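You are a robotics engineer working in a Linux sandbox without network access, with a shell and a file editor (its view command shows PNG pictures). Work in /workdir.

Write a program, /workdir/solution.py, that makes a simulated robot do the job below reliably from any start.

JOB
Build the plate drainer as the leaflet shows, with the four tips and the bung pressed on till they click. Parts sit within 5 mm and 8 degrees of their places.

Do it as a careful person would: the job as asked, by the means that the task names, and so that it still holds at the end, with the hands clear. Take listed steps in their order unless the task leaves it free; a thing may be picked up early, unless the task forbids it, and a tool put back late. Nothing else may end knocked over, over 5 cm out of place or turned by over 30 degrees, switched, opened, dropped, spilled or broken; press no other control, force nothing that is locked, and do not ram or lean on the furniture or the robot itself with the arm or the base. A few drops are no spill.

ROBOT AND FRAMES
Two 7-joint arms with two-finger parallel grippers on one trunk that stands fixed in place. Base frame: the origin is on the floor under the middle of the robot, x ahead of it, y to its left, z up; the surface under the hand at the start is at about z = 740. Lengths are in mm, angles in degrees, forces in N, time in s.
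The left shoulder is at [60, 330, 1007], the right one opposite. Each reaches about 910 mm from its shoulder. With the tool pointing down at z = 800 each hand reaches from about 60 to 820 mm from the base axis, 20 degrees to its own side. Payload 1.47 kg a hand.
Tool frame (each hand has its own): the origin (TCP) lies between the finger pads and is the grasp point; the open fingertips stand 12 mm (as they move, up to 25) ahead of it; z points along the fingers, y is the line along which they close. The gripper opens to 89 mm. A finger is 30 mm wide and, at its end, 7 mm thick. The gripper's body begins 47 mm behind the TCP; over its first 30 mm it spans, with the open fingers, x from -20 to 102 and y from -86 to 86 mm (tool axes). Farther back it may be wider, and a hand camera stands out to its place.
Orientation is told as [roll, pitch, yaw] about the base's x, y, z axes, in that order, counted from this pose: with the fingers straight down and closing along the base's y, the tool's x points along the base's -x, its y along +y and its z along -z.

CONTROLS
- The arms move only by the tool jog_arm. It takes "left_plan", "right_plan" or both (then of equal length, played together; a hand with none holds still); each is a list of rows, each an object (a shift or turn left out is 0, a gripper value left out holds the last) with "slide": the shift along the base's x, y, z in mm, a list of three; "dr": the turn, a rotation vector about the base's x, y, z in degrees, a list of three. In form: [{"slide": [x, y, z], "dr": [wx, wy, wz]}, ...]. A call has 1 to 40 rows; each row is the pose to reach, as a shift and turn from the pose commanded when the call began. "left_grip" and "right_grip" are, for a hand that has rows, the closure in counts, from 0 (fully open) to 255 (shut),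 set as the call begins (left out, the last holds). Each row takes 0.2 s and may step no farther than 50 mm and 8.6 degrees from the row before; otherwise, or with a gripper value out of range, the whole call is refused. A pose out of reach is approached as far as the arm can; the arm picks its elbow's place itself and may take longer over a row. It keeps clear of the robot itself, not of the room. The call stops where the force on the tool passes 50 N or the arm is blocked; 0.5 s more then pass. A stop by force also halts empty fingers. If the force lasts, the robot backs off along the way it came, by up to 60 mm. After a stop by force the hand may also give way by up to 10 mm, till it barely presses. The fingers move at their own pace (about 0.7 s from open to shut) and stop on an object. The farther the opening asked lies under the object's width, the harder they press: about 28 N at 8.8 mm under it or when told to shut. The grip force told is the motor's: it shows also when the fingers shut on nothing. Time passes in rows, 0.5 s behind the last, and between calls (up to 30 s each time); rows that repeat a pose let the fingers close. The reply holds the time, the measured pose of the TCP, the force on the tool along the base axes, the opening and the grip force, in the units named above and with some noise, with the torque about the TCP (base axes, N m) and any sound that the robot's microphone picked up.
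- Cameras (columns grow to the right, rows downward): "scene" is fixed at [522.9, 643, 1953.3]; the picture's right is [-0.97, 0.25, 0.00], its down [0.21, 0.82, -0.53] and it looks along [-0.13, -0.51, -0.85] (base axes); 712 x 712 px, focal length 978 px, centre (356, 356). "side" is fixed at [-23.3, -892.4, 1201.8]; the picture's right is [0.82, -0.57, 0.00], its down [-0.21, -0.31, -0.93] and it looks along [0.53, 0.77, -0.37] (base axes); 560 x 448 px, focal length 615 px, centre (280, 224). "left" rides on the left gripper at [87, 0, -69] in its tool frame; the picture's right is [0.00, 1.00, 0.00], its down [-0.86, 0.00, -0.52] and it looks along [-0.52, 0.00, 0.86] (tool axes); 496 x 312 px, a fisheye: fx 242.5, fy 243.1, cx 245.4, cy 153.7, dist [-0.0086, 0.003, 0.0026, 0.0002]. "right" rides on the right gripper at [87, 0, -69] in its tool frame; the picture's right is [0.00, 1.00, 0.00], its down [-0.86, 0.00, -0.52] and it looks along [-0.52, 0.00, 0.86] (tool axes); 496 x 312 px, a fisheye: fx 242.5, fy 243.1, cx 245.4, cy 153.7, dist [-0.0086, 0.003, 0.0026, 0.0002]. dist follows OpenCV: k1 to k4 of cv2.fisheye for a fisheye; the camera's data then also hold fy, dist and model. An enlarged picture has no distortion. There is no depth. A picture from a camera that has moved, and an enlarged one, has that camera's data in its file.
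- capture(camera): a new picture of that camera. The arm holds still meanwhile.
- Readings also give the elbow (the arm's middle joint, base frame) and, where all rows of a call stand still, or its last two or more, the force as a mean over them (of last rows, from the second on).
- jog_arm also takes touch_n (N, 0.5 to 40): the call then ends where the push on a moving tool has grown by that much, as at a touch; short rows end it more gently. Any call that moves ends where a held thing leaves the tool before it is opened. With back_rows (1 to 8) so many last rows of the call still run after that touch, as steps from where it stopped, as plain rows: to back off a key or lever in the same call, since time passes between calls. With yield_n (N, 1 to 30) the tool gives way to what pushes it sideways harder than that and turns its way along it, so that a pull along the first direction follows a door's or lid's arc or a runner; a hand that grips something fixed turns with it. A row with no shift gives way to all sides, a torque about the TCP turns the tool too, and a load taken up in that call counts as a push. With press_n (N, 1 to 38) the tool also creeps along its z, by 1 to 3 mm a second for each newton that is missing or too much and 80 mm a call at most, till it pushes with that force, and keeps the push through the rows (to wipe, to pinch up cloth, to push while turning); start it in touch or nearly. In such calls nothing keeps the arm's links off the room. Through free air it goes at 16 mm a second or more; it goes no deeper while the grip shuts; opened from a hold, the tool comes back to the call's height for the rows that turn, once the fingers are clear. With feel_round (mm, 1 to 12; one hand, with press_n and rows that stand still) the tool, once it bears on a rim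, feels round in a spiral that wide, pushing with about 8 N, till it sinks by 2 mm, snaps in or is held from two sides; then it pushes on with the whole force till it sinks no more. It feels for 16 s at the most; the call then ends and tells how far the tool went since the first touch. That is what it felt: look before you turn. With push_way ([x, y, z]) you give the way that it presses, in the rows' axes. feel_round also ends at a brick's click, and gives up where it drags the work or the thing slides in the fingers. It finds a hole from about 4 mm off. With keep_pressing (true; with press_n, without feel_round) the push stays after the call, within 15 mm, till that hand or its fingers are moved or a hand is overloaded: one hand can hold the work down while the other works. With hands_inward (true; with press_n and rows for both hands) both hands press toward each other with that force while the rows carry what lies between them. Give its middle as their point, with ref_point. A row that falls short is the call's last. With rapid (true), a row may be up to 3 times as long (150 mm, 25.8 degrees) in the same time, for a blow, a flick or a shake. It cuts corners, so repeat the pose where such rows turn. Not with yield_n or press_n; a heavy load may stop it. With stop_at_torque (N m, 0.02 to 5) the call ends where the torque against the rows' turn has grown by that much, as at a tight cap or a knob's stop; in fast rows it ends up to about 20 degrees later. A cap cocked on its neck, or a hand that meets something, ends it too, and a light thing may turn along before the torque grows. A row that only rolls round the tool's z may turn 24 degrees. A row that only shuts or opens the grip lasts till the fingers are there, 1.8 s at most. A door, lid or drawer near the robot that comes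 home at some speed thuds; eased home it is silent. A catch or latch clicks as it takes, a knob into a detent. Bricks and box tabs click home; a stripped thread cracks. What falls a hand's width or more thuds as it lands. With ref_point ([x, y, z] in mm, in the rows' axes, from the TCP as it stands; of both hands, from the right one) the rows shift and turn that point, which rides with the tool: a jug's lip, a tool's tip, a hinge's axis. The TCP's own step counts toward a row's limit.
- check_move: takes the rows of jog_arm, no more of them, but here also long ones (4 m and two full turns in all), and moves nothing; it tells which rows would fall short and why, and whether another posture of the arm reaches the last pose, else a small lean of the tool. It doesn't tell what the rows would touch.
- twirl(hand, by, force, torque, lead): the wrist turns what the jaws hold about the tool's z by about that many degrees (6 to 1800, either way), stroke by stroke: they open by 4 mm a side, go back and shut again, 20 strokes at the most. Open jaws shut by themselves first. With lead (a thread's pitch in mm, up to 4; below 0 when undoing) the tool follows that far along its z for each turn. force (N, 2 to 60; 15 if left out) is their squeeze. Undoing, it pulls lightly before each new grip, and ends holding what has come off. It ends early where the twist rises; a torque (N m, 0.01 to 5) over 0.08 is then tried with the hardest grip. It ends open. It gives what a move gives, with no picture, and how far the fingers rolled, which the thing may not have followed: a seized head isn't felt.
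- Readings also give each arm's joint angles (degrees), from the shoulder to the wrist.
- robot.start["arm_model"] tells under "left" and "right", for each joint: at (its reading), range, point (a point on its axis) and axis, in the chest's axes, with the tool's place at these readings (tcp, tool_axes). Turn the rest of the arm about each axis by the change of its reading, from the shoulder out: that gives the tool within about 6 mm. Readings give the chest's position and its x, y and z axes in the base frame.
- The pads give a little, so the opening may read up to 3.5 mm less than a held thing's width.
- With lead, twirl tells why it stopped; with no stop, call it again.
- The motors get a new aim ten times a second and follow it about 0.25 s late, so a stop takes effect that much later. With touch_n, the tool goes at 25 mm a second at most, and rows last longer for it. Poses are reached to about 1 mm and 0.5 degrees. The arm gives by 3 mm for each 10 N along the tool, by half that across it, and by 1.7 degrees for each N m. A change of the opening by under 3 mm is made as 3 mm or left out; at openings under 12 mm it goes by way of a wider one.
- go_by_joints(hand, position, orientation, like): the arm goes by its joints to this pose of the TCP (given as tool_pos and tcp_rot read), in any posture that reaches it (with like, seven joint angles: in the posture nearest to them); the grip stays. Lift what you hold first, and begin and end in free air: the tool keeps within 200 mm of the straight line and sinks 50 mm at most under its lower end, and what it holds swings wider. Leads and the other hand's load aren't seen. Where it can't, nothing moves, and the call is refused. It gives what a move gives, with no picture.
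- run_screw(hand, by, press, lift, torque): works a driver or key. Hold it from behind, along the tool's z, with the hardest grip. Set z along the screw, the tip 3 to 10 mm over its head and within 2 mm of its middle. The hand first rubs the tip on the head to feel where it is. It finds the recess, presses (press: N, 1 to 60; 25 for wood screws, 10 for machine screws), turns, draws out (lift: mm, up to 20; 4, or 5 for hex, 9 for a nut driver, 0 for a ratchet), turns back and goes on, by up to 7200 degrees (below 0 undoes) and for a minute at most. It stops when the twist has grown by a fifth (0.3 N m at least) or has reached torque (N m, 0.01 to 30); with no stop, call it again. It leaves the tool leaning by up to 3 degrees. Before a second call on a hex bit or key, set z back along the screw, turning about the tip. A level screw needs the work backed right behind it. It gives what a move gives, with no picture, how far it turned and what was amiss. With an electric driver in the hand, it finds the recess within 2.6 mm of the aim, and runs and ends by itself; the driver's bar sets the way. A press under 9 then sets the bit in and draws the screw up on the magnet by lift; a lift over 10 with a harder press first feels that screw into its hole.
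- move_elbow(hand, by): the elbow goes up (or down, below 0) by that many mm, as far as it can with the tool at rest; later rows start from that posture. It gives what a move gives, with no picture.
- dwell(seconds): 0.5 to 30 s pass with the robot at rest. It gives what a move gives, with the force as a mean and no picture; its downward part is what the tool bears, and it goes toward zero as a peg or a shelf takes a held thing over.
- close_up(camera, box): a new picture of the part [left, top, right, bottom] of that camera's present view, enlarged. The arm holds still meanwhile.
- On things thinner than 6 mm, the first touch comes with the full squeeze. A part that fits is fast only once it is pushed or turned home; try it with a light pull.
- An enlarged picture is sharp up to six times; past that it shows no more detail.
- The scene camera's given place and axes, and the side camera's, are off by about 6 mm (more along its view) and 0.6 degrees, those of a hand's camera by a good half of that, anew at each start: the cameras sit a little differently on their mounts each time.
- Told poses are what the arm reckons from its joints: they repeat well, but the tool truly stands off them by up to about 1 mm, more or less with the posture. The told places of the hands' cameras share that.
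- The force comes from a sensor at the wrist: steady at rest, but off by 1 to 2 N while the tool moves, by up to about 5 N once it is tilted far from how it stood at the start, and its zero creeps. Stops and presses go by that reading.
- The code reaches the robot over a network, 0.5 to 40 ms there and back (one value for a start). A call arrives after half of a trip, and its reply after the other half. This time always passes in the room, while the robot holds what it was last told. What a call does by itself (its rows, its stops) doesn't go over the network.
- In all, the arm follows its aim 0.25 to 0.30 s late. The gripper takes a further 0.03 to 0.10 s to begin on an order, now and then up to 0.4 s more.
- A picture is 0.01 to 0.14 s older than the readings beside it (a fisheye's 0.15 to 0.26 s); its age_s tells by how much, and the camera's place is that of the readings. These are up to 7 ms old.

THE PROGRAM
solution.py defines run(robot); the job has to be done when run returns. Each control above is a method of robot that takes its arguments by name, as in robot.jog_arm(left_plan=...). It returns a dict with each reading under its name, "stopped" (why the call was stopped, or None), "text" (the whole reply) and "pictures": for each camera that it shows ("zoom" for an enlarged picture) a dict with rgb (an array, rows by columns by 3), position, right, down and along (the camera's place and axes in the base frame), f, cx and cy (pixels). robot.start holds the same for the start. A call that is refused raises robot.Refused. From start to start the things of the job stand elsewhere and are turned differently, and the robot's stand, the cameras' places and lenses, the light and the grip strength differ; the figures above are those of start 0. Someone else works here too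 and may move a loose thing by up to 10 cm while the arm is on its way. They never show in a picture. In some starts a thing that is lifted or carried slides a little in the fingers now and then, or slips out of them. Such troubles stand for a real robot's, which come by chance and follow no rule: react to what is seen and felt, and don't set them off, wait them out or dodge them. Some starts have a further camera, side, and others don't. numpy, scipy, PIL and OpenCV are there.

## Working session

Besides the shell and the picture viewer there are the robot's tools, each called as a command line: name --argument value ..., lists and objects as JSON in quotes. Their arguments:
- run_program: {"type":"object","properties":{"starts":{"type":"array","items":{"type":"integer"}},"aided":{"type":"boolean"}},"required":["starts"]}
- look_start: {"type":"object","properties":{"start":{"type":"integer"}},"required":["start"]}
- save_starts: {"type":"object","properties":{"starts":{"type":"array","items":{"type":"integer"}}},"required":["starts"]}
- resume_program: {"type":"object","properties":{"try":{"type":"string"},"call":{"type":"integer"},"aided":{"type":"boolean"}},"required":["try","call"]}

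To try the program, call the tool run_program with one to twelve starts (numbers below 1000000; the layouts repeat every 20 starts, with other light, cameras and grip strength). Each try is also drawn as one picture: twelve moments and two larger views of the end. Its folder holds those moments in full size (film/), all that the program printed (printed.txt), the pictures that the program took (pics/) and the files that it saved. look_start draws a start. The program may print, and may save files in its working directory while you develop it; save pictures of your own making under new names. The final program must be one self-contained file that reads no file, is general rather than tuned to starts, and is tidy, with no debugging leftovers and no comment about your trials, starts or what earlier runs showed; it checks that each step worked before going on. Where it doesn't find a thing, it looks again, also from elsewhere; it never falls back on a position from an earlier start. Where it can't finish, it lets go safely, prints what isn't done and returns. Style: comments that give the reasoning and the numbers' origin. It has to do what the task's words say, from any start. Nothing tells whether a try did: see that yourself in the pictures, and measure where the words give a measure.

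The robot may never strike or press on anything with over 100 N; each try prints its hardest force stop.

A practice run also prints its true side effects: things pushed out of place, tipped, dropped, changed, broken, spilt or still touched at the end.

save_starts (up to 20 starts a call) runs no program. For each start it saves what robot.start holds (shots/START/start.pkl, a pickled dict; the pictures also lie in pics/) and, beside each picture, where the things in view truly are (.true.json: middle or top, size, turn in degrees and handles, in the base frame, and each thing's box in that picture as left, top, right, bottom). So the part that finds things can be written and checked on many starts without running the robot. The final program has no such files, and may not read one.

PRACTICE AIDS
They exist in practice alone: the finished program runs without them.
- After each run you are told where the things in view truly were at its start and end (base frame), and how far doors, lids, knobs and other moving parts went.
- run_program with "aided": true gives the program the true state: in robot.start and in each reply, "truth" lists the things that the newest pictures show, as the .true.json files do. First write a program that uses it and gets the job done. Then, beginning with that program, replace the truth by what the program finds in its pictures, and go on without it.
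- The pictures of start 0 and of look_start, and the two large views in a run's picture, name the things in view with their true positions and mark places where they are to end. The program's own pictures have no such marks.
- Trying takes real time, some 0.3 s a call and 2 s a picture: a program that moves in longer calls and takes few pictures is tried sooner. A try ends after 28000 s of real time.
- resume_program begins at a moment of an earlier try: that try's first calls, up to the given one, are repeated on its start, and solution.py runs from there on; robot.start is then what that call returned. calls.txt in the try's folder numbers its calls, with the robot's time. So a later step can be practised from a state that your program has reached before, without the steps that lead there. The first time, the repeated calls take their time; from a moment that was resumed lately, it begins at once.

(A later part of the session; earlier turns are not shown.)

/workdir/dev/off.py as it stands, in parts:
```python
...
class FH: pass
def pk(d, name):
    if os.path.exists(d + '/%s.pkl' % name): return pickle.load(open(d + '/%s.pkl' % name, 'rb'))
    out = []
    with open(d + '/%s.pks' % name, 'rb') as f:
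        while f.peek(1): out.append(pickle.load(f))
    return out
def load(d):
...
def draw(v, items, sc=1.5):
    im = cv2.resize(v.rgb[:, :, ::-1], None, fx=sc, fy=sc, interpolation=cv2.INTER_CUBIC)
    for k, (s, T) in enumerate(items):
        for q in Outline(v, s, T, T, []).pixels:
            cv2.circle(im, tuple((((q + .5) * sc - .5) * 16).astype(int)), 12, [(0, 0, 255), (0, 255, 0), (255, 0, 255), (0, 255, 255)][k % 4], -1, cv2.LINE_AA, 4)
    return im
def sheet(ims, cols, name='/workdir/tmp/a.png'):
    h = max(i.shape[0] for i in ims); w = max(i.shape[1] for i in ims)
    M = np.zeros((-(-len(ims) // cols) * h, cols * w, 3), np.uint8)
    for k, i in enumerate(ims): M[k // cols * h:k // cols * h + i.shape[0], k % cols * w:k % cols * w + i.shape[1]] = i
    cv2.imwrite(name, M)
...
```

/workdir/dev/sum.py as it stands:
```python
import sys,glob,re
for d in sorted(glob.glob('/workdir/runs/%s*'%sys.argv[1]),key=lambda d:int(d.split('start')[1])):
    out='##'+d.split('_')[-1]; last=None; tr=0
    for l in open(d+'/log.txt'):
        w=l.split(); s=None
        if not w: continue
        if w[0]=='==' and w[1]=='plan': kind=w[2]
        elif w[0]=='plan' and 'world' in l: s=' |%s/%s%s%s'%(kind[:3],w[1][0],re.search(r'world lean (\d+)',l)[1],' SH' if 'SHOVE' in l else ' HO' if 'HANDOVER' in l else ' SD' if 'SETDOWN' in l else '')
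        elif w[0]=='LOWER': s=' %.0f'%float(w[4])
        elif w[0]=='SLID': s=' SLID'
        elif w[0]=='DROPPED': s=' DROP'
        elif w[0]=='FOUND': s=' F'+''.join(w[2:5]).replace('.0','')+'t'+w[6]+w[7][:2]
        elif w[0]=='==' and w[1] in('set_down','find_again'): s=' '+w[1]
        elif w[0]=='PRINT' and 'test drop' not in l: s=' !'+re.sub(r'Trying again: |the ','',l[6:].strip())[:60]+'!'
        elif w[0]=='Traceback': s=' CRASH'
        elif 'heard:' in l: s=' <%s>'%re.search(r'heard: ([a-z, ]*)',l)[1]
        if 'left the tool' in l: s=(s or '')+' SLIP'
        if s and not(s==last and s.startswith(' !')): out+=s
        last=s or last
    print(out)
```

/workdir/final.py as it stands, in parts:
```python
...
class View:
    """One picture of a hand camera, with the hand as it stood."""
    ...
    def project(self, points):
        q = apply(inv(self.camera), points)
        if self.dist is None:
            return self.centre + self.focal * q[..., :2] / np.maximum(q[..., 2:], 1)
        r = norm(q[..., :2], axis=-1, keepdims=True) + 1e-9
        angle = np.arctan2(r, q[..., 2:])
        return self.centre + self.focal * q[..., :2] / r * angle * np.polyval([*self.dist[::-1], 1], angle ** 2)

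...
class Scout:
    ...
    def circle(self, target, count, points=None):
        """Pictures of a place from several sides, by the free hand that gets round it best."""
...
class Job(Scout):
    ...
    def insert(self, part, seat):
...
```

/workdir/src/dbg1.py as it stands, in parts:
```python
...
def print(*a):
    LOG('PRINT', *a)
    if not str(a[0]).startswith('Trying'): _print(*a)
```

```bash
cd /workdir; python3 dev/sum.py 026 | sed 's/ <snap>/*/g; s/|\(pro\|div\|hol\)[^|F!]*|/|/g; s/|\(pro\|div\|hol\)[^|F!]*|/|/g' 
```

```text
##start0 |rai/l0 1 |rai/l0 DROP F[309,-102,751]t179fa |rai/l1 18 0 |hoo/l0 DROP F[506,45,760]t91fa |hoo/r8 HO -3 |hoo/l0 <thud> DROP F[291,46,752]t90fa |hoo/l10 HO -2 |hoo/r0 0 |hoo/r0 DROP F[355,19,764]t85fa |hoo/r10 HO -2 |hoo/l0 0 |hoo/l0 DROP F[407,92,768]t87fa |hoo/r8 HO -1 |bun/r15 9* |pro/r0 -1 |tip/l0 DROP F[560,186,749]t1st |tip/l1 8* |tip/l0 7* |tip/l12 DROP F[550,92,749]t2st |tip/l15 8* |tip/l11 8* |div/r0 !right hand did not arrive (out of reach).! set_down F[365,103,751]t89fa |div/r0 SH F[365,103,751]t87fa |div/r16 HO 84 84 3 3 F[434,-214,801]t179fa |div/r1 -0 !The plate drainer is built.!
##start3 |rai/l0 DROP F[373,-145,751]t90fa |rai/l0 HO 15 -0 |rai/r0 -0 |hoo/r0 0 |hoo/r0 -1 |hoo/l0 DROP !SKIP hoop hoop is nowhere to be seen! |hoo/l0 DROP F[463,8,768]t112fa |hoo/r1 HO -1 |hoo/l0 -0 |hoo/l0 -0 |bun/r15 !fingers did not shut on bung.! F[315,321,750]t2st |bun/r15 13 12 11 11 11 11 11 11 11 10 !bung does not go in.! 10 9 9 9 9 9 8 9 8 8 !bung does not go in.! set_down F[347,16,750]t1st |bun/r1 !fingers did not shut on bung.! F[347,15,750]t2st |bun/r2 !fingers did not shut on bung.! F[347,16,750]t2st |bun/r2 !fingers did not shut on bung.! F[347,15,750]t1st |bun/r7 SH F[342,14,750]t2st |bun/r2 !fingers did not shut on bung.!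 F[342,15,750]t2st |bun/r2 !fingers did not shut on bung.! F[341,13,750]t0st |bun/r0 !SKIP bung fingers did not shut on bung! |pro/r0 0 |tip/l0 8* |tip/r0 8* |tip/r0 DROP F[312,10,748]t92fa |tip/r12 HO 8* |tip/r12 <thud> DROP F[585,-95,756]t1fa !no hand can get at tip.! !SKIP tip no hand can get at tip! |div/r0 0 !The plate drainer is built.!
##start5 |rai/l0 DROP F[604,18,758]t0se |rai/r0 DROP F[509,13,772]t178fa |rai/r2 -0 |hoo/l0 DROP F[578,-63,801]t3se |hoo/l0 DROP F[570,-33,770]t90fa |hoo/r0 SH F[564,-29,773]t92fa |hoo/l4 HO SLIP SLIP !left hand did not arrive (stopped in row 8 (left hand): held! SLIP F[576,-20,770]t89fa |hoo/r1 HO !hoop is not in fingers as it was.! set_down F[415,45,743]t90fa |hoo/r1 HO 0 |hoo/l0 -1 |hoo/l0 -0 |hoo/l0 SLIP SLIP !left hand did not arrive (stopped in row 5 (left hand): held! SLIP F[643,230,796]t0fa |hoo/l0 -1 |hoo/l0 DROP F[608,36,779]t116fa |hoo/l13 HO 2 |bun/r15 8* |pro/r12 0 |tip/l0 <thud> DROP F[663,120,757]t143fa |tip/l7 SH F[662,116,757]t145fa |tip/l25 SH F[662,115,757]t146fa |tip/l45 SH F[665,95,755]t92fa |tip/l0 SH F[644,94,756]t177fa |tip/l0 HO !left hand did not arrive (out of reach).! |tip/l53 HO 6* |tip/r12 <thud> DROP F[627,22,758]t2fa |tip/l2 6* |tip/r12 !tip is not where it was.! F[346,58,749]t0st |tip/l12 7* |tip/r12 DROP F[512,-157,749]t178fa |tip/r30 HO 8* |div/r0 0 !The plate drainer is built.!
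##start6 |rai/l0 -0 |rai/r0 DROP F[364,50,768]t180fa |rai/r0 -0 |hoo/l0 -0 |hoo/l0 -0 |hoo/l0 -0 |hoo/l0 -0 |hoo/l0 DROP F[448,121,771]t90fa |hoo/r0 HO -0 |hoo/l0 -1 |bun/l15 9* |pro/r0 -0 |tip/l0 7* |tip/r0 8* |tip/l15 7* |tip/l0 8* |div/r0 0 !The plate drainer is built.!
##start7 |rai/r0 DROP F[451,161,758]t0se |rai/r0 DROP F[297,64,751]t180fa |rai/r0 SLIP SLIP !right hand did not arrive (stopped in row 6 (right hand): he! SLIP F[298,86,751]t0st |rai/r0 -0 |hoo/l0 DROP F[559,402,797]t0fa |hoo/l0 -2 |hoo/l0 DROP F[653,468,744]t89fa |hoo/l0 HO -2 |hoo/l0 DROP F[658,466,744]t89fa |hoo/l1 HO 16 -3 |hoo/l0 0 |hoo/l0 -0 |hoo/l0 DROP F[414,238,800]t1se |bun/l0 9* |pro/r0 20 0 |tip/l15 <thud> DROP F[518,335,749]t177fa |tip/l8 HO 8* |tip/r12 DROP F[414,295,750]t143fa |tip/l24 HO 7* |tip/l15 <thud> DROP F[512,167,756]t0fa !no hand can get at tip.! !SKIP tip no hand can get at tip! |tip/l15 7* |div/l0 -0 !The plate drainer is built.!
##start11 |rai/r0 0 |rai/l0 -0 |hoo/r0 DROP F[341,149,743]t90fa |hoo/r0 HO -2 |hoo/r0 -0 |hoo/l0 DROP F[426,157,757]t91fa |hoo/r8 HO SLIP SLIP !right hand did not arrive (stopped in row 5 (right hand): he! SLIP F[418,167,756]t91fa |hoo/r1 HO -3 |hoo/l0 -1 |hoo/l0 -0 |hoo/l0 0 |bun/l15 8* |pro/r0 -0 |tip/r0 <thud> DROP F[386,-162,755]t90fa |tip/l45 SH F[386,-163,756]t91fa |tip/l30 SH F[388,-164,756]t91fa |tip/r12 SD !fingers met something on their way to tip.! F[389,-164,755]t92fa |tip/r30 SH F[389,-164,755]t90fa |tip/l45 SH F[391,-165,756]t90fa |tip/l45 SH F[395,-166,756]t87fa |tip/l25 SH F[395,-166,756]t92fa |tip/l25 SH F[394,-166,756]t91fa |tip/r25 SH F[396,-166,755]t92fa |tip/r30 SH F[396,-166,755]t92fa |tip/l45 SH F[394,-167,755]t92fa |tip/l45 SH F[395,-166,755]t91fa !SKIP tip tip could not be put in! |tip/l0 !fingers did not shut on tip.! F[698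,270,749]t0st |tip/l0 DROP F[560,99,748]t91fa |tip/l9 SD set_down F[627,-9,749]t1st |tip/l0 DROP F[478,51,755]t91fa |tip/r0 SH F[481,48,755]t91fa |tip/r7 SH F[527,21,755]t91fa |tip/r0 SD set_down F[369,145,748]t92fa |tip/r0 HO 7* F[390,-148,860]t4fa |tip/l4 !left hand did not arrive (out of reach).! set_down SLIP SLIP !left hand did not arrive (stopped in row 14 (left hand): hel! SLIP set_down !tip slipped out.! F[520,11,756]t96fa |tip/r25 HO !prong is not in its place.! F[521,355,748]t90fa set_down <pop> !left hand did not arrive (out of reach).! set_down !left hand did not arrive (stopped in row 2 (left hand): forc! set_down !left hand did not arrive (out of reach).! set_down !left hand did not arrive (stopped in row 2 (left hand): arm ! set_down !left hand did not arrive (out of reach).! set_down !left hand did not arrive (stopped in row 2 (left hand): arm ! set_down !left hand did not arrive (out of reach).! set_down !left hand did not arrive (out of reach).! set_down !SKIP prong left hand keeps running into something! !Stopped: left hand keeps running into something. Not put in:! set_down
```

```bash
cd /workdir && grep -n "search dark" runs/026_start3/log.txt | cut -c1-300; n=$(grep -n "== plan bung" runs/026_start3/log.txt | head -1 | cut -d: -f1); sed -n "$n,$((n+62))p" runs/026_start3/log.txt | sed 's/J\[[^]]*\] P\[[^]]*\]//' | grep -v "look v" | cut -c1-190 | grep -v "op 8[89]"; ls runs | grep "start3$\|start23$"; python3 - <<'E'
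import json,glob
for t in json.load(open(glob.glob('/workdir/shots/3/pics/*scene.true.json')[0])):
    if any(k in str(t.get('name','')) for k in('bung','nut','tip','sump')): print(str(t)[:150])
E
```

```text
95:  search dark 21 [('0.86/0.37', [317, 318, 739, 0, 0, 0])]
111:  search dark 21 [('0.86/0.36', [318, 318, 739, 0, 0, 0])]
943:  search dark 21 [('1.16/0.41', [318, 323, 740, 0, 0, 0])]
== plan bung t=1049
   snap 13
   plan right cost 5.1 lean 15 at [318.0, 323.0, 740.0] w 24 world lean 15  0.2s
== pick bung t=1049
   r t1054.3 n17 [318.4, 317.2, 911.9] hd105 ln15 miss [0.3, -0.9, 0.5, 0.2, 0.0, 0.1] F [1.1, -0.3, -0.6] op 37.6   
     fit bung [212] sup 0.80 n 80 [-5.1, -1.4, 0.1, 0.0, -0.0, -0.0]
   r t1055.9 n5 [315.1, 315.5, 814.7] hd105 ln15 miss [-0.4, 0.8, 0.5, 0.2, 0.0, 0.2] F [1.4, -0.3, -0.4] op 37.6   
     fit bung [213] sup 0.76 n 79 [0.5, -0.0, 0.1, -0.0, -0.0, -0.0]
   r t1057.1 n3 [315.0, 315.4, 795.9] hd105 ln15 miss [-0.1, 0.2, -0.6, -0.3, -0.2, -0.0] F [0.9, 0.0, 0.0] op 37.6   
   r t1059.1 n7 [314.9, 315.2, 777.0] hd105 ln15 miss [-0.3, 0.0, -0.4, -0.3, -0.2, -0.0] F [1.2, -0.2, 0.2] op 37.6  {'touch_n': 4} 
   r t1060.2 n2 [315.2, 315.6, 776.8] hd105 ln15 miss [0.1, 0.4, 0.1, 0.1, -0.1, -0.2] F [1.0, -0.3, 0.2] op 27.2   
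   r t1061.4 n2 [315.2, 315.6, 776.8] hd105 ln15 miss [0.0, 0.2, 0.0, 0.1, -0.0, -0.1] F [1.0, -0.3, 0.2] op 36.8   
   r t1062.5 n3 [315.2, 315.7, 795.8] hd105 ln15 miss [0.1, 0.4, -0.5, 0.3, 0.0, -0.1] F [1.1, -0.1, 0.1] op 37.2   
!! TROUBLE in pick the fingers did not shut on the bung
PRINT Trying again: the fingers did not shut on the bung.
== locate bung t=1062
   snap 14
   r t1064.1 n5 [314.6, 315.0, 912.5] hd105 ln15 miss [-0.4, -0.5, -0.4, 0.0, 0.2, 0.0] F [1.2, 0.3, -0.5] op 37.2   
   guesses [('0.52', [315, 322, 749])]
     fallen bung [214, 215, 216, 217] sup 0.23 n 454 [313.2, 321.5, 752.8] tilt 63
     fallen bung [214, 215, 216, 217] sup 0.33 n 374 [312.6, 323.5, 747.1] tilt 13
     fallen bung [214, 215, 216, 217] sup 0.27 n 385 [314.0, 325.1, 746.9] tilt 19
   guesses [('0.60', [314, 322, 751])]
     fallen bung [218, 219, 220, 221, 222] sup 0.18 n 592 [314.1, 325.2, 748.9] tilt 87
     fallen bung [218, 219, 220, 221, 222] sup 0.37 n 477 [310.8, 322.5, 748.1] tilt 18
     fallen bung [218, 219, 220, 221, 222] sup 0.33 n 473 [317.4, 323.5, 747.4] tilt 18
     fallen bung [223, 224, 225] sup 0.57 n 280 [314.8, 321.5, 747.6] tilt 5
     fallen bung [223, 224, 225] sup 0.58 n 282 [314.6, 321.3, 747.4] tilt 2
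     fallen bung [226, 227, 228] sup 0.53 n 318 [314.9, 318.7, 750.4] tilt 40
008_start3
013_start3
020_start23
026_start3Traceback (most recent call last):
  File "<stdin>", line 3, in <module>
  File "<stdin>", line 3, in <genexpr>
AttributeError: 'str' object has no attribute 'get'
```

```bash
cd /workdir && for r in 008_start3 013_start3 020_start23; do echo $r; grep -h "search dark" runs/$r/log.txt | cut -c1-200; grep -h -A2 "== plan bung" runs/$r/log.txt | grep "at \["; done; sed -n 60,112p runs/026_start3/log.txt | grep -v "^   [lr] t" | cut -c1-250 | tail -24; sed -n 85,133p src/p2b_search.py | head -5; cat dev/sf.py | head -30
```

```text
008_start3
013_start3
  search dark 21 [('0.78/0.31', [316, 318, 740, 0, 0, 0])]
  search dark 21 [('0.78/0.32', [317, 319, 739, 0, 0, 0])]
020_start23
  search dark 21 [('1.00/0.39', [315, 317, 739, 0, 0, 0])]
  search dark 21 [('1.13/0.45', [544, -444, 740, 0, 0, 0])]
   plan right cost 3.1 lean 0 at [544.0, -444.0, 740.0] w 24 world lean 0  0.2s
     fit base [16] sup 0.84 n 775 [-7.3, 1.1, 2.4, 0.1, -0.1, 0.1]
     fit base [18] sup 0.82 n 725 [-2.7, -7.0, 1.0, -0.5, -0.1, 0.1]
     fit base [14] sup 0.89 n 719 [0.4, 0.0, -0.1, 0.1, 0.0, -0.0]
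     fit base [15] sup 0.86 n 961 [-0.1, 0.1, 0.3, -0.0, -0.0, 0.0]
     fit base [16] sup 0.84 n 775 [0.0, 0.0, 0.5, -0.0, -0.1, 0.0]
     fit base [18] sup 0.84 n 723 [-0.4, -0.1, -0.9, -0.2, -0.0, 0.0]
     fit other [19, 20] sup 0.96 n 45 [-0.1, -0.3, -0.2, -0.0, 0.0, 0.1]
     fit other [21] sup 1.00 n 90 [-0.2, -0.2, 0.2, -0.1, 0.0, 0.1]
  search grey 1 [('1.49/0.73', [689, -133, 739, 0, 0, -9])]
  search wood 21.3 [('1.56/0.66', [372, -198, 739, 0, 0, 93]), ('1.56/0.70', [320, 49, 739, 0, 0, 89])]
  search teal 87.3 [('1.57/0.62', [555, -379, 740, 0, 0, 176])]
  search wood 27 [('1.44/0.59', [486, 180, 740, 0, 0, 90])]
  search wood 24.7 [('1.51/0.63', [514, -292, 741, 0, 0, 83])]
  search grey 105 [('1.27/0.55', [447, -400, 739, 0, 0, 81])]
  search dark 21 [('0.86/0.37', [317, 318, 739, 0, 0, 0])]
== survey  t=92
   look v022 left survey 
   look v023 left survey 
   look v024 left survey 
   look v025 right survey 
   look v026 right survey 
   look v027 right survey 
  search dark 21 [('0.86/0.36', [318, 318, 739, 0, 0, 0])]
  search teal 15.3 [('1.22/0.46', [527, 297, 740, 0, 0, 0]), ('1.18/0.47', [399, 295, 740, 0, 0, 0]), ('1.16/0.44', [345, 241, 740, 0, 0, 0]), ('1.15/0.42', [278, 56, 739, 0, 0, 0])]
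    layers = overhead(views, look, others)
    best, best_yaw = np.zeros(GRID.shape[:2], np.float32), np.zeros(GRID.shape[:2])
    for yaw in look.yaws:
        pattern, half = stencil(look, yaw)
        score = cv2.matchTemplate(cv2.copyMakeBorder(layers, *[half] * 4, cv2.BORDER_CONSTANT), pattern, cv2.TM_CCORR)
"""sf.py run view... : draws the fits that used these views"""
import sys; sys.path.insert(0,'/workdir/dev')
from off import *
def show(d, ns, sc=1.5, cols=3, out='/workdir/tmp/a.png', plain=False):
    d = glob.glob('/workdir/runs/'+d)[0]
    L = pk(d, 'views'); F = pk(d, 'fits')
    K = {k.name: k for k in [LEAFLET, BASE, RAIL, HOOP, BUNG, PRONG, TIP, HOLDER, DIVIDER] + [s[0] for s in KIT if s[2]]}
    ims = []
    for n in ns:
        e = L[n]; h = FH(); h.pose, h.opening, h.mount = e['tool'], e['opening'], e['mount']
        v = View(h, dict(e['pic'], rgb=cv2.imread(d + '/v%03d.png' % n)[:, :, ::-1].copy()))
        im = draw(v, [] if plain else [(K[f['name']].shape, f['out']) for f in F if n in f['views'] and f['name'] in K], sc)
        cv2.putText(im, '%d %s' % (n, e['tag']), (4, 14), 0, .5, (0, 255, 255), 1); ims.append(im)
    sheet(ims, cols, out)
if __name__ == '__main__':
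    a = sys.argv[1:]; plain = '-p' in a; a = [x for x in a if x != '-p']
    show(a[0], [int(x) for x in a[3:]], float(a[1]), int(a[2]), plain=plain)
```

```bash
cd /workdir && sed -n 1,92p src/p2b_search.py; sed -n 20,141p src/p1b_kit.py | grep -n "Look\|def standing" -A3 | cut -c1-200 | head -70
```

```text
# ---------------------------------------------------------------- searching the table

CELL = 2.5  # about one pixel of a wide picture at the table's far corners
GRID = np.stack(np.meshgrid(np.arange(110, 950, CELL), np.arange(-640, 660, CELL)), -1)


def cells_of(points):
    return np.clip(np.rint((points[..., :2] - GRID[0, 0]) / CELL), 0, np.array(GRID.shape[1::-1]) - 1).astype(np.int32)


def read(layer, points):
    cells = cells_of(points)
    return layer[cells[..., 1], cells[..., 0]]


def paint(layer, points, value):
    return cv2.fillConvexPoly(layer, cv2.convexHull(cells_of(points).reshape(-1, 2)), value)


def widened(layer, by):
    return cv2.dilate(layer, cv2.getStructuringElement(cv2.MORPH_ELLIPSE, (2 * round(by / CELL) + 1,) * 2))


def colour_shares(rgb, grey):
    """How much each pixel, taken relative to the base's grey, is of each colour (0 to 1).

    The limits lie between what the kit and the table show under all lights: the table has the
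    stands' hue at half their brightness, and the blue bench is a paler teal than the tips.
    """
    rgb = (rgb + np.float32(4)) / np.float32(grey)
    red, blue, light = np.log(rgb[..., 0] / rgb[..., 1]), np.log(rgb[..., 2] / rgb[..., 1]), rgb.mean(2)
    neutral = ramp(abs(red) + abs(blue), 0.42, 0.22)
    return {'teal': ramp(red, -0.2, -0.45) * ramp(abs(blue), 0.35, 0.2),
            'wood': ramp(red - blue, 0.25, 0.4) * ramp(light, 0.55, 0.8),
            'table': ramp(red - blue, 0.15, 0.3) * ramp(red - blue, 0.95, 0.75) * ramp(light, 0.85, 0.65),
            'grey': neutral * ramp(red, -0.2, -0.1) * ramp(light, 0.35, 0.55),
            'dark': neutral * ramp(light, 0.55, 0.35)}


def overhead(views, look, others):
    """The level plane at a thing's height, drawn from all views.

    Its layers are the edges' direction (doubled angle, two layers), the thing's colour and the table's.
    """
    points = np.dstack([GRID, np.full(GRID.shape[:2], TABLE + look.height)])
    tall = [apply(T, shape.edges[:, :3]) for shape, T in others]
    tall = [outline for outline in tall if outline[:, 2].max() > TABLE + look.height + 40]
    total, weights = 0, 0
    for view in views:
        pixels, ray = view.project(points).astype(np.float32), view.camera[:3, 3] - points
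        weight = (ray[..., 2] / norm(ray, axis=2)) ** 3  # steep looks count most
        weight *= cv2.remap(view.clear_of(tall), pixels, None, cv2.INTER_NEAREST)
        rgb = cv2.remap(view.rgb, pixels, None, cv2.INTER_LINEAR, borderMode=cv2.BORDER_REPLICATE)
        dx, dy, _ = slopes_of(rgb)
        energy, colours = (dx ** 2 + dy ** 2).sum(2) + 9, colour_shares(rgb, view.hand.grey)
        layers = [(dx ** 2 - dy ** 2).sum(2) / energy, (2 * dx * dy).sum(2) / energy, colours[look.colour], colours['table']]
        total, weights = total + np.dstack(layers) * weight[..., None], weights + weight
    return np.float32(total / (weights[..., None] + 0.02))


def stencil(look, yaw):
    """What `overhead` shows of a thing: its level top edges, its colour inside them and the table round about."""
    edges = look.shape.edges[(abs(look.shape.edges[:, 2] - look.height) < 3) & (abs(look.shape.edges[:, 5]) < 0.1)]
    radius = norm(edges[:, :2], axis=1).max()
    half, turn = int(radius / CELL) + 8, flat(0, 0, 0, yaw)
    cells = np.rint(apply(turn, edges[:, :3])[:, :2] / CELL + half).astype(np.int32)
    tangents = apply(turn, edges[:, 3:6])
    layers = np.zeros((2 * half + 1, 2 * half + 1, 4), np.float32)
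    angle = 2 * np.arctan2(tangents[:, 0], -tangents[:, 1])
    for k, part in enumerate((np.cos(angle), np.sin(angle))):
        np.add.at(layers[..., k], (cells[:, 1], cells[:, 0]), look.edge_share * part / len(edges))
    inner = cv2.fillConvexPoly(np.zeros(layers.shape[:2], np.uint8), cv2.convexHull(cells), 1)
    away = cv2.distanceTransform(1 - inner, cv2.DIST_L2, 5)
    around = (away > 3) & (away < 7)
    alone = 2.0 if radius < 20 else 0.7  # else the corner of a big thing passes for a small one
    layers[..., 2] = (1 - look.edge_share) * (inner / inner.sum() - alone * around / around.sum())
    layers[..., 3] = 0.25 * around / around.sum()
    return cv2.GaussianBlur(layers, (0, 0), 0.6), half


def search(look, views, count, others):
    """The `count` best (merit, fit) for a thing resting on the table, away from the other (shape, pose)."""
    layers = overhead(views, look, others)
    best, best_yaw = np.zeros(GRID.shape[:2], np.float32), np.zeros(GRID.shape[:2])
    for yaw in look.yaws:
        pattern, half = stencil(look, yaw)
        score = cv2.matchTemplate(cv2.copyMakeBorder(layers, *[half] * 4, cv2.BORDER_CONSTANT), pattern, cv2.TM_CCORR)
        best_yaw[score > best] = yaw
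        best = np.maximum(best, score)
    for shape, T in others:
18:    look: Look = None
19-    colour: str = None
20-    turns: int = 2  # so many turns about z leave it the same; 24 stands for round
21-    reversible: bool = False  # the same upside down
--
78:def standing(name, shape, *look, **more):
79:    look = Look(shape, *look)
80-    return Kind(name, shape, look, look.colour, **more)
81-
82-
--
113:    look = Look(stand_shape(*size, part.shape, slots), *look, range(0, 180, 3))
114-    return Kind(part.name + ' stand', stand_shape(*size), look, 'wood'), 1, part, slots
115-
116-
```

```bash
cd /workdir && sed -n 92,104p src/p2b_search.py; grep -n "look v00[0-5]\|look v02[2-7]" runs/026_start3/log.txt | tr '\n' ' '; cat > tmp/z4.py <<'E'
import sys; sys.path.insert(0,'dev')
from off import *
d='runs/026_start3'; L=pk(d,'views'); ims=[]
for n in (2,3,25,26,27,0):
    e=L[n]; h=FH(); h.pose,h.opening,h.mount=e['tool'],e['opening'],e['mount']
    v=View(h,dict(e['pic'],rgb=cv2.imread(d+'/v%03d.png'%n)[:,:,::-1].copy())); im=draw(v,[],1.3)
    for p,c in (((544,-444,755),(0,0,255)),((317,320,755),(0,255,0))):
        q=v.project(np.array([p],float))[0]*1.3; cv2.circle(im,q.astype(int),16,c,1)
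    cv2.putText(im,str(n),(4,14),0,.5,(0,255,255)); ims.append(im)
sheet(ims,2,'tmp/a.png')
E
python3 tmp/z4.py
```

```text
    for shape, T in others:
        paint(best, apply(T, shape.edges[:, :3]), 0)
    found = []
    for _ in range(count + 5):
        cell = np.unravel_index(best.argmax(), best.shape)
        play = (2, 2, 0.5, 0, 0, 1.5 * (len(look.yaws) > 1))
        fit = Fit(look.shape, flat(*GRID[cell], TABLE, best_yaw[cell]), views, play, others=others)
        found.append((best[cell] + fit.support, fit))
        best[norm(GRID - GRID[cell], axis=2) < (18 if len(look.yaws) == 1 else 32)] = 0
    chosen = []
    for merit, fit in sorted(found, key=lambda entry: -entry[0]):
        middle = apply(fit.pose, [look.shape.solids[0, :3]])
        if all(look.shape.distance(apply(inv(other.pose), middle)) > 8 for _, other in chosen):
9:   look v000 left survey  11:   look v001 left survey  14:   look v002 right survey  16:   look v003 right survey  19:   look v004 right calibrate  23:   look v005 right calibrate  99:   look v022 left survey  101:   look v023 left survey  103:   look v024 left survey  106:   look v025 right survey  108:   look v026 right survey  110:   look v027 right survey  
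```

View /workdir/tmp/a.png

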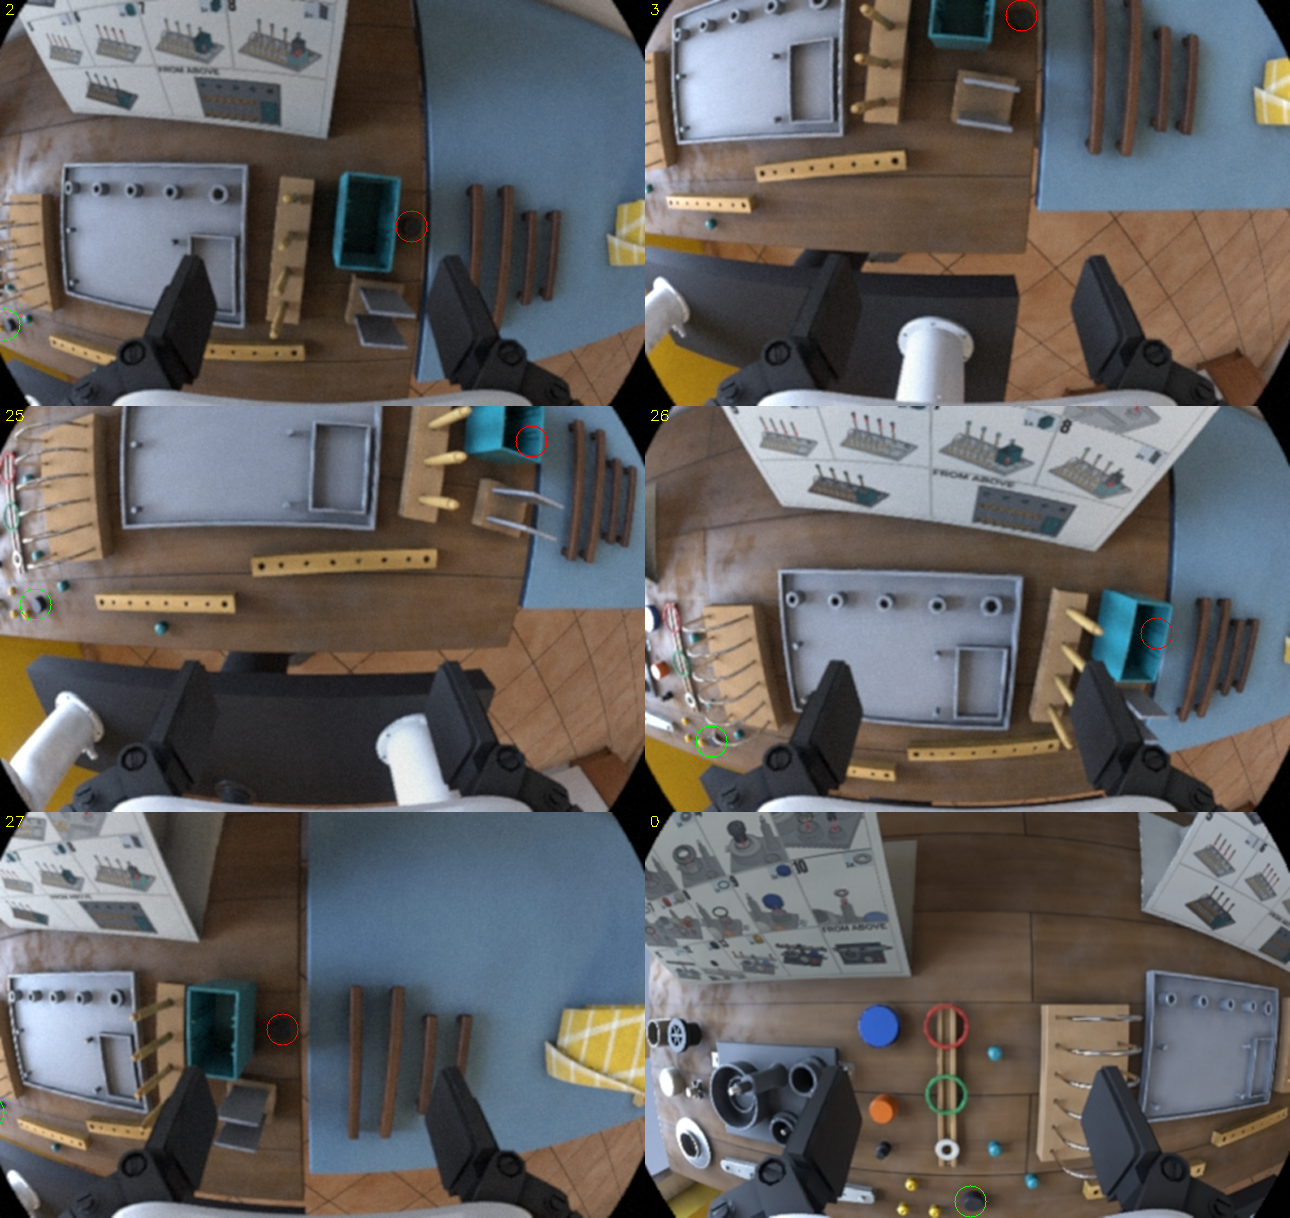

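```bash
cd /workdir && for d in runs/01[89]_* runs/02[0456]_*; do echo -n "${d#runs/}: "; grep -h "search dark" $d/log.txt | sed "s/.*\[('//; s/', / /; s/, 7[34].*//" | tr '\n' ' '; echo -n "| "; grep -h -m2 "fit bung" $d/log.txt | awk '{printf "%s ", $5}'; echo; done | column -c 200; grep -n "def bung_shape" -A10 src/p1_geom.py; sed -n 104,106p src/p2b_search.py
```

```text
267:def bung_shape():
268-    s = Shape(1.5)
269-    s.rod(0, 0, 7.6, 1, 9.5)
270-    s.rod(0, 0, 12, 9.5, 21)
271-    for z, radius in ((1, 7.6), (9.5, 12), (21, 12)):
272-        s.ring(0, 0, z, radius)
273-    return s
274-
275-
276-def prong_shape():
277-    s = Shape(2.5)
        if all(look.shape.distance(apply(inv(other.pose), middle)) > 8 for _, other in chosen):
            chosen.append((merit, fit))
    return chosen[:count]bash: column: command not found
```

```bash
cd /workdir && a=$(grep -B1 -m2 "fit bung" runs/020_start23/log.txt | grep -o "look v[0-9]*" | sed 's/look v0*//' | tr '\n' ' '); echo $a; python3 dev/sf.py 020_start23 0.7 2 $a -p; cp tmp/a.png tmp/b.png; python3 dev/sf.py 026_start3 0.7 5 212 213 223 224 225 -p; python3 - <<'E'
import cv2,numpy as np
a,b=cv2.imread('/workdir/tmp/a.png'),cv2.imread('/workdir/tmp/b.png')
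w=max(a.shape[1],b.shape[1]); f=lambda i:cv2.copyMakeBorder(i,0,0,0,w-i.shape[1],0)
cv2.imwrite('/workdir/tmp/a.png',np.vstack([f(a),f(b)])); print(a.shape,b.shape)
E
```

```text
92 93
(347, 1735, 3) (347, 694, 3)
```

View /workdir/tmp/a.png

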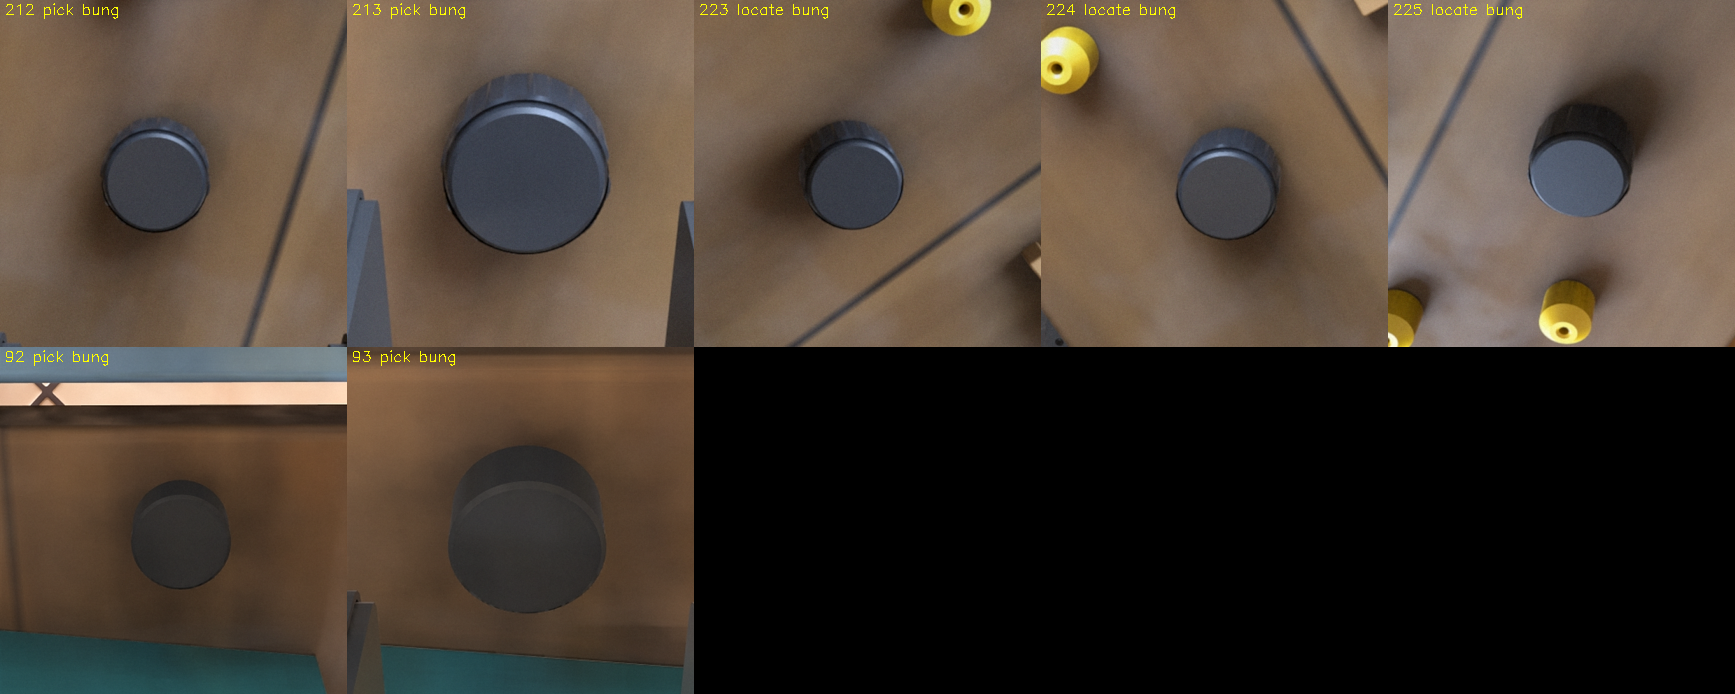

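```bash
cd /workdir && for d in runs/01[89]_* runs/02[0456]_*; do echo -n "${d#runs/}: "; grep -h "search dark" $d/log.txt | sed "s/.*\[('//; s/', / /; s/, 7[34].*//" | tr '\n' ' '; echo -n "| "; grep -h -m2 "fit bung" $d/log.txt | awk '{printf "%s ", $5}'; echo; done | sed 's/_start/_/' | paste - - | cut -c1-200; grep -h "fallen bung \[[0-9]*, [0-9]*, [0-9]*\] " runs/02[1-5]*/log.txt | awk '{print $7,$9,$14}' | tr '\n' ';'; sed -n 1,43p dev/off.py
```

```text
018_0: 1.28/0.49 [284, -381 | 0.89 0.82 	018_2: 1.42/0.59 [354, -402 | 0.92 0.86 
018_5: 1.32/0.59 [421, -365 | 0.94 0.93 	018_6: 1.41/0.51 [338, -303 | 0.81 0.80 
019_10: 1.37/0.63 [342, -296 | 	019_7: 1.46/0.64 [330, -86 | 0.94 0.93 
019_8: 1.33/0.47 [255, -199 | 0.87 0.88 	019_9: 1.36/0.59 [304, -316 | 0.88 0.89 
020_11: 1.42/0.56 [373, -295 | 0.86 0.87 	020_12: 1.06/0.42 [457, -107 1.09/0.44 [456, -108 | 0.90 0.88 
020_13: 1.40/0.57 [356, -274 | 0.79 0.80 	020_14: 1.22/0.49 [310, 80 | 0.96 0.95 
020_15: 1.39/0.50 [289, -161 | 0.85 0.84 	020_16: 1.34/0.56 [461, -224 | 0.90 0.12 
020_17: 1.40/0.59 [497, -291 | 0.89 0.88 	020_18: 1.52/0.63 [304, -267 | 0.82 0.87 
020_19: 1.38/0.47 [636, -417 | 0.93 0.93 	020_21: 1.43/0.59 [228, -264 | 0.95 0.90 
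020_23: 1.00/0.39 [315, 317 1.13/0.45 [544, -444 | 0.87 0.89 	020_24: 1.36/0.55 [336, -211 | 
024_20: 1.24/0.45 [285, -379 | 0.90 0.83 	024_22: 1.20/0.50 [354, -401 | 0.86 0.81 
024_25: 1.38/0.55 [421, -363 | 0.85 0.83 	024_26: 1.30/0.54 [338, -303 | 0.80 0.81 
024_27: 1.34/0.53 [329, -85 | 0.88 0.87 	024_28: 1.31/0.48 [255, -201 | 0.88 0.82 
024_29: 1.52/0.68 [305, -315 | 0.85 0.85 	024_30: 1.50/0.60 [342, -294 | 0.81 0.82 
024_31: 1.39/0.63 [372, -293 | 0.81 0.79 	024_44: 1.39/0.55 [337, -211 | 0.95 0.94 
024_51: 1.38/0.58 [373, -294 | 0.90 0.91 	024_64: 1.41/0.59 [336, -209 | 0.90 0.88 
025_11: 1.47/0.60 [373, -294 | 0.84 0.86 	025_12: 1.21/0.53 [453, -107 | 0.89 0.85 
025_13: 1.48/0.61 [356, -274 | 0.83 0.79 	025_2: 1.36/0.52 [352, -400 | 0.93 0.86 
026_0: 1.23/0.48 [285, -382 | 0.91 0.82 	026_11: 1.44/0.59 [373, -293 | 0.84 0.84 
026_3: 0.86/0.37 [317, 318 0.86/0.36 [318, 318 1.16/0.41 [318, 323 | 0.80 0.76 	026_5: 1.38/0.55 [421, -364 | 0.94 0.94 
026_6: 1.50/0.53 [339, -301 | 0.79 0.79 	026_7: 1.47/0.62 [330, -84 | 0.95 0.93 
0.25 348 65;0.15 229 8;0.41 268 18;0.71 300 5;0.71 299 5;0.67 316 54;0.67 316 54;0.86 299 0;0.86 299 0;0.79 298 1;0.79 298 1;0.86 300 1;0.86 300 1;0.56 301 3;0.55 299 1;0.47 298 1;0.47 298 1;0.55 299 1;0.55 299 1;0.66 298 1;0.70 299 0;0.74 291 0;0.74 291 0;0.60 340 176;0.61 348 178;0.67 349 179;0.67 352 179;0.81 140 8;0.80 146 7;0.65 323 63;0.64 322 63;0.84 302 1;0.84 302 1;0.81 301 2;0.81 301 2;0.75 271 42;0.75 270 42;0.72 354 137;0.72 355 137;0.73 296 2;0.73 295 2;0.87 300 0;0.87 300 0;"""Offline harness: loads the program's sources and the saved views of a run."""
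import pickle, glob, time, json, sys, os
def build(*names):
    return ''.join(open('/workdir/src/%s.py' % n).read() for n in names)
exec(compile(build('p1_geom', 'p1b_kit', 'p2_view', 'p2b_search', 'p2c_hunt', 'p3_hand', 'p4_scene', 'p5_plan', 'p6_job'), 'lib', 'exec'))
np.set_printoptions(suppress=True, precision=2, linewidth=170)
class FH: pass
def pk(d, name):
    if os.path.exists(d + '/%s.pkl' % name): return pickle.load(open(d + '/%s.pkl' % name, 'rb'))
    out = []
    with open(d + '/%s.pks' % name, 'rb') as f:
        while f.peek(1): out.append(pickle.load(f))
    return out
def load(d):
    L = pk(d, 'views'); H = {}; V = []
    for n, e in enumerate(L):
        h = H.get(e['hand'])
        if h is None:
            h = H[e['hand']] = FH(); h.name = e['hand']; h.mount = e['mount']; h.grey = np.array([128., 128, 128]); h.told = e['mount']
        h.pose, h.opening = e['tool'], e['opening']
        v = View(h, dict(e['pic'], rgb=cv2.imread(d + '/v%03d.png' % n)[:, :, ::-1].copy())); v.tag = e['tag']; v.n = n; v.e = e; V.append(v)
    return H, V
def truth(st):
    T = {}
    for f in glob.glob('/workdir/shots/%d/pics/*.true.json' % (st % 20)):
        for t in json.load(open(f))['things']: T[t['name'], tuple(t['centre'])] = t
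    return list(T.values())
def draw(v, items, sc=1.5):
    im = cv2.resize(v.rgb[:, :, ::-1], None, fx=sc, fy=sc, interpolation=cv2.INTER_CUBIC)
    for k, (s, T) in enumerate(items):
        for q in Outline(v, s, T, T, []).pixels:
            cv2.circle(im, tuple((((q + .5) * sc - .5) * 16).astype(int)), 12, [(0, 0, 255), (0, 255, 0), (255, 0, 255), (0, 255, 255)][k % 4], -1, cv2.LINE_AA, 4)
    return im
def sheet(ims, cols, name='/workdir/tmp/a.png'):
    h = max(i.shape[0] for i in ims); w = max(i.shape[1] for i in ims)
    M = np.zeros((-(-len(ims) // cols) * h, cols * w, 3), np.uint8)
    for k, i in enumerate(ims): M[k // cols * h:k // cols * h + i.shape[0], k % cols * w:k % cols * w + i.shape[1]] = i
    cv2.imwrite(name, M)
RUNS = sorted(glob.glob('/workdir/runs/00[78]_start*'), key=lambda d: int(d.split('start')[1]))

KINDS = {k.name: k for k in [LEAFLET, BASE, RAIL, HOOP, BUNG, PRONG, TIP, HOLDER, DIVIDER] + [s[0] for s in KIT if s[2]]}
class Rb:
    class Refused(Exception): pass
```

```bash
cd /workdir; wc -l src/*.py; ls; ls runs 2>/dev/null | tail -20; cat mk.sh
```

```text
    32 src/dbg0.py
    72 src/dbg1.py
    15 src/e_drop.py
    31 src/e_drop2.py
    31 src/e_drop3.py
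    19 src/e_joints.py
    17 src/e_lean.py
    25 src/e_meet.py
    15 src/e_press.py
    12 src/e_shove.py
    11 src/e_slide.py
    38 src/e_survey.py
   370 src/p1_geom.py
   141 src/p1b_kit.py
   195 src/p2_view.py
   133 src/p2b_search.py
   116 src/p2c_hunt.py
   194 src/p3_hand.py
   190 src/p4_scene.py
   297 src/p5_plan.py
   662 src/p6_job.py
  2616 total
dev
final.py
mk.sh
mont.py
pics
runs
shots
solution.py
src
src_bak_021
src_bak_023
src_v1
start0
tmp
024_start25
024_start26
024_start27
024_start28
024_start29
024_start30
024_start31
024_start44
024_start51
024_start64
025_start11
025_start12
025_start13
025_start2
026_start0
026_start11
026_start3
026_start5
026_start6
026_start7
#!/bin/sh
cd /workdir/src
cat p1_geom.py p1b_kit.py p2_view.py p2b_search.py p2c_hunt.py p3_hand.py p4_scene.py p5_plan.py p6_job.py > ../final.py
cat ../final.py dbg0.py dbg1.py "$@" > ../solution.py
cd ..; python3 -c "import solution"
```

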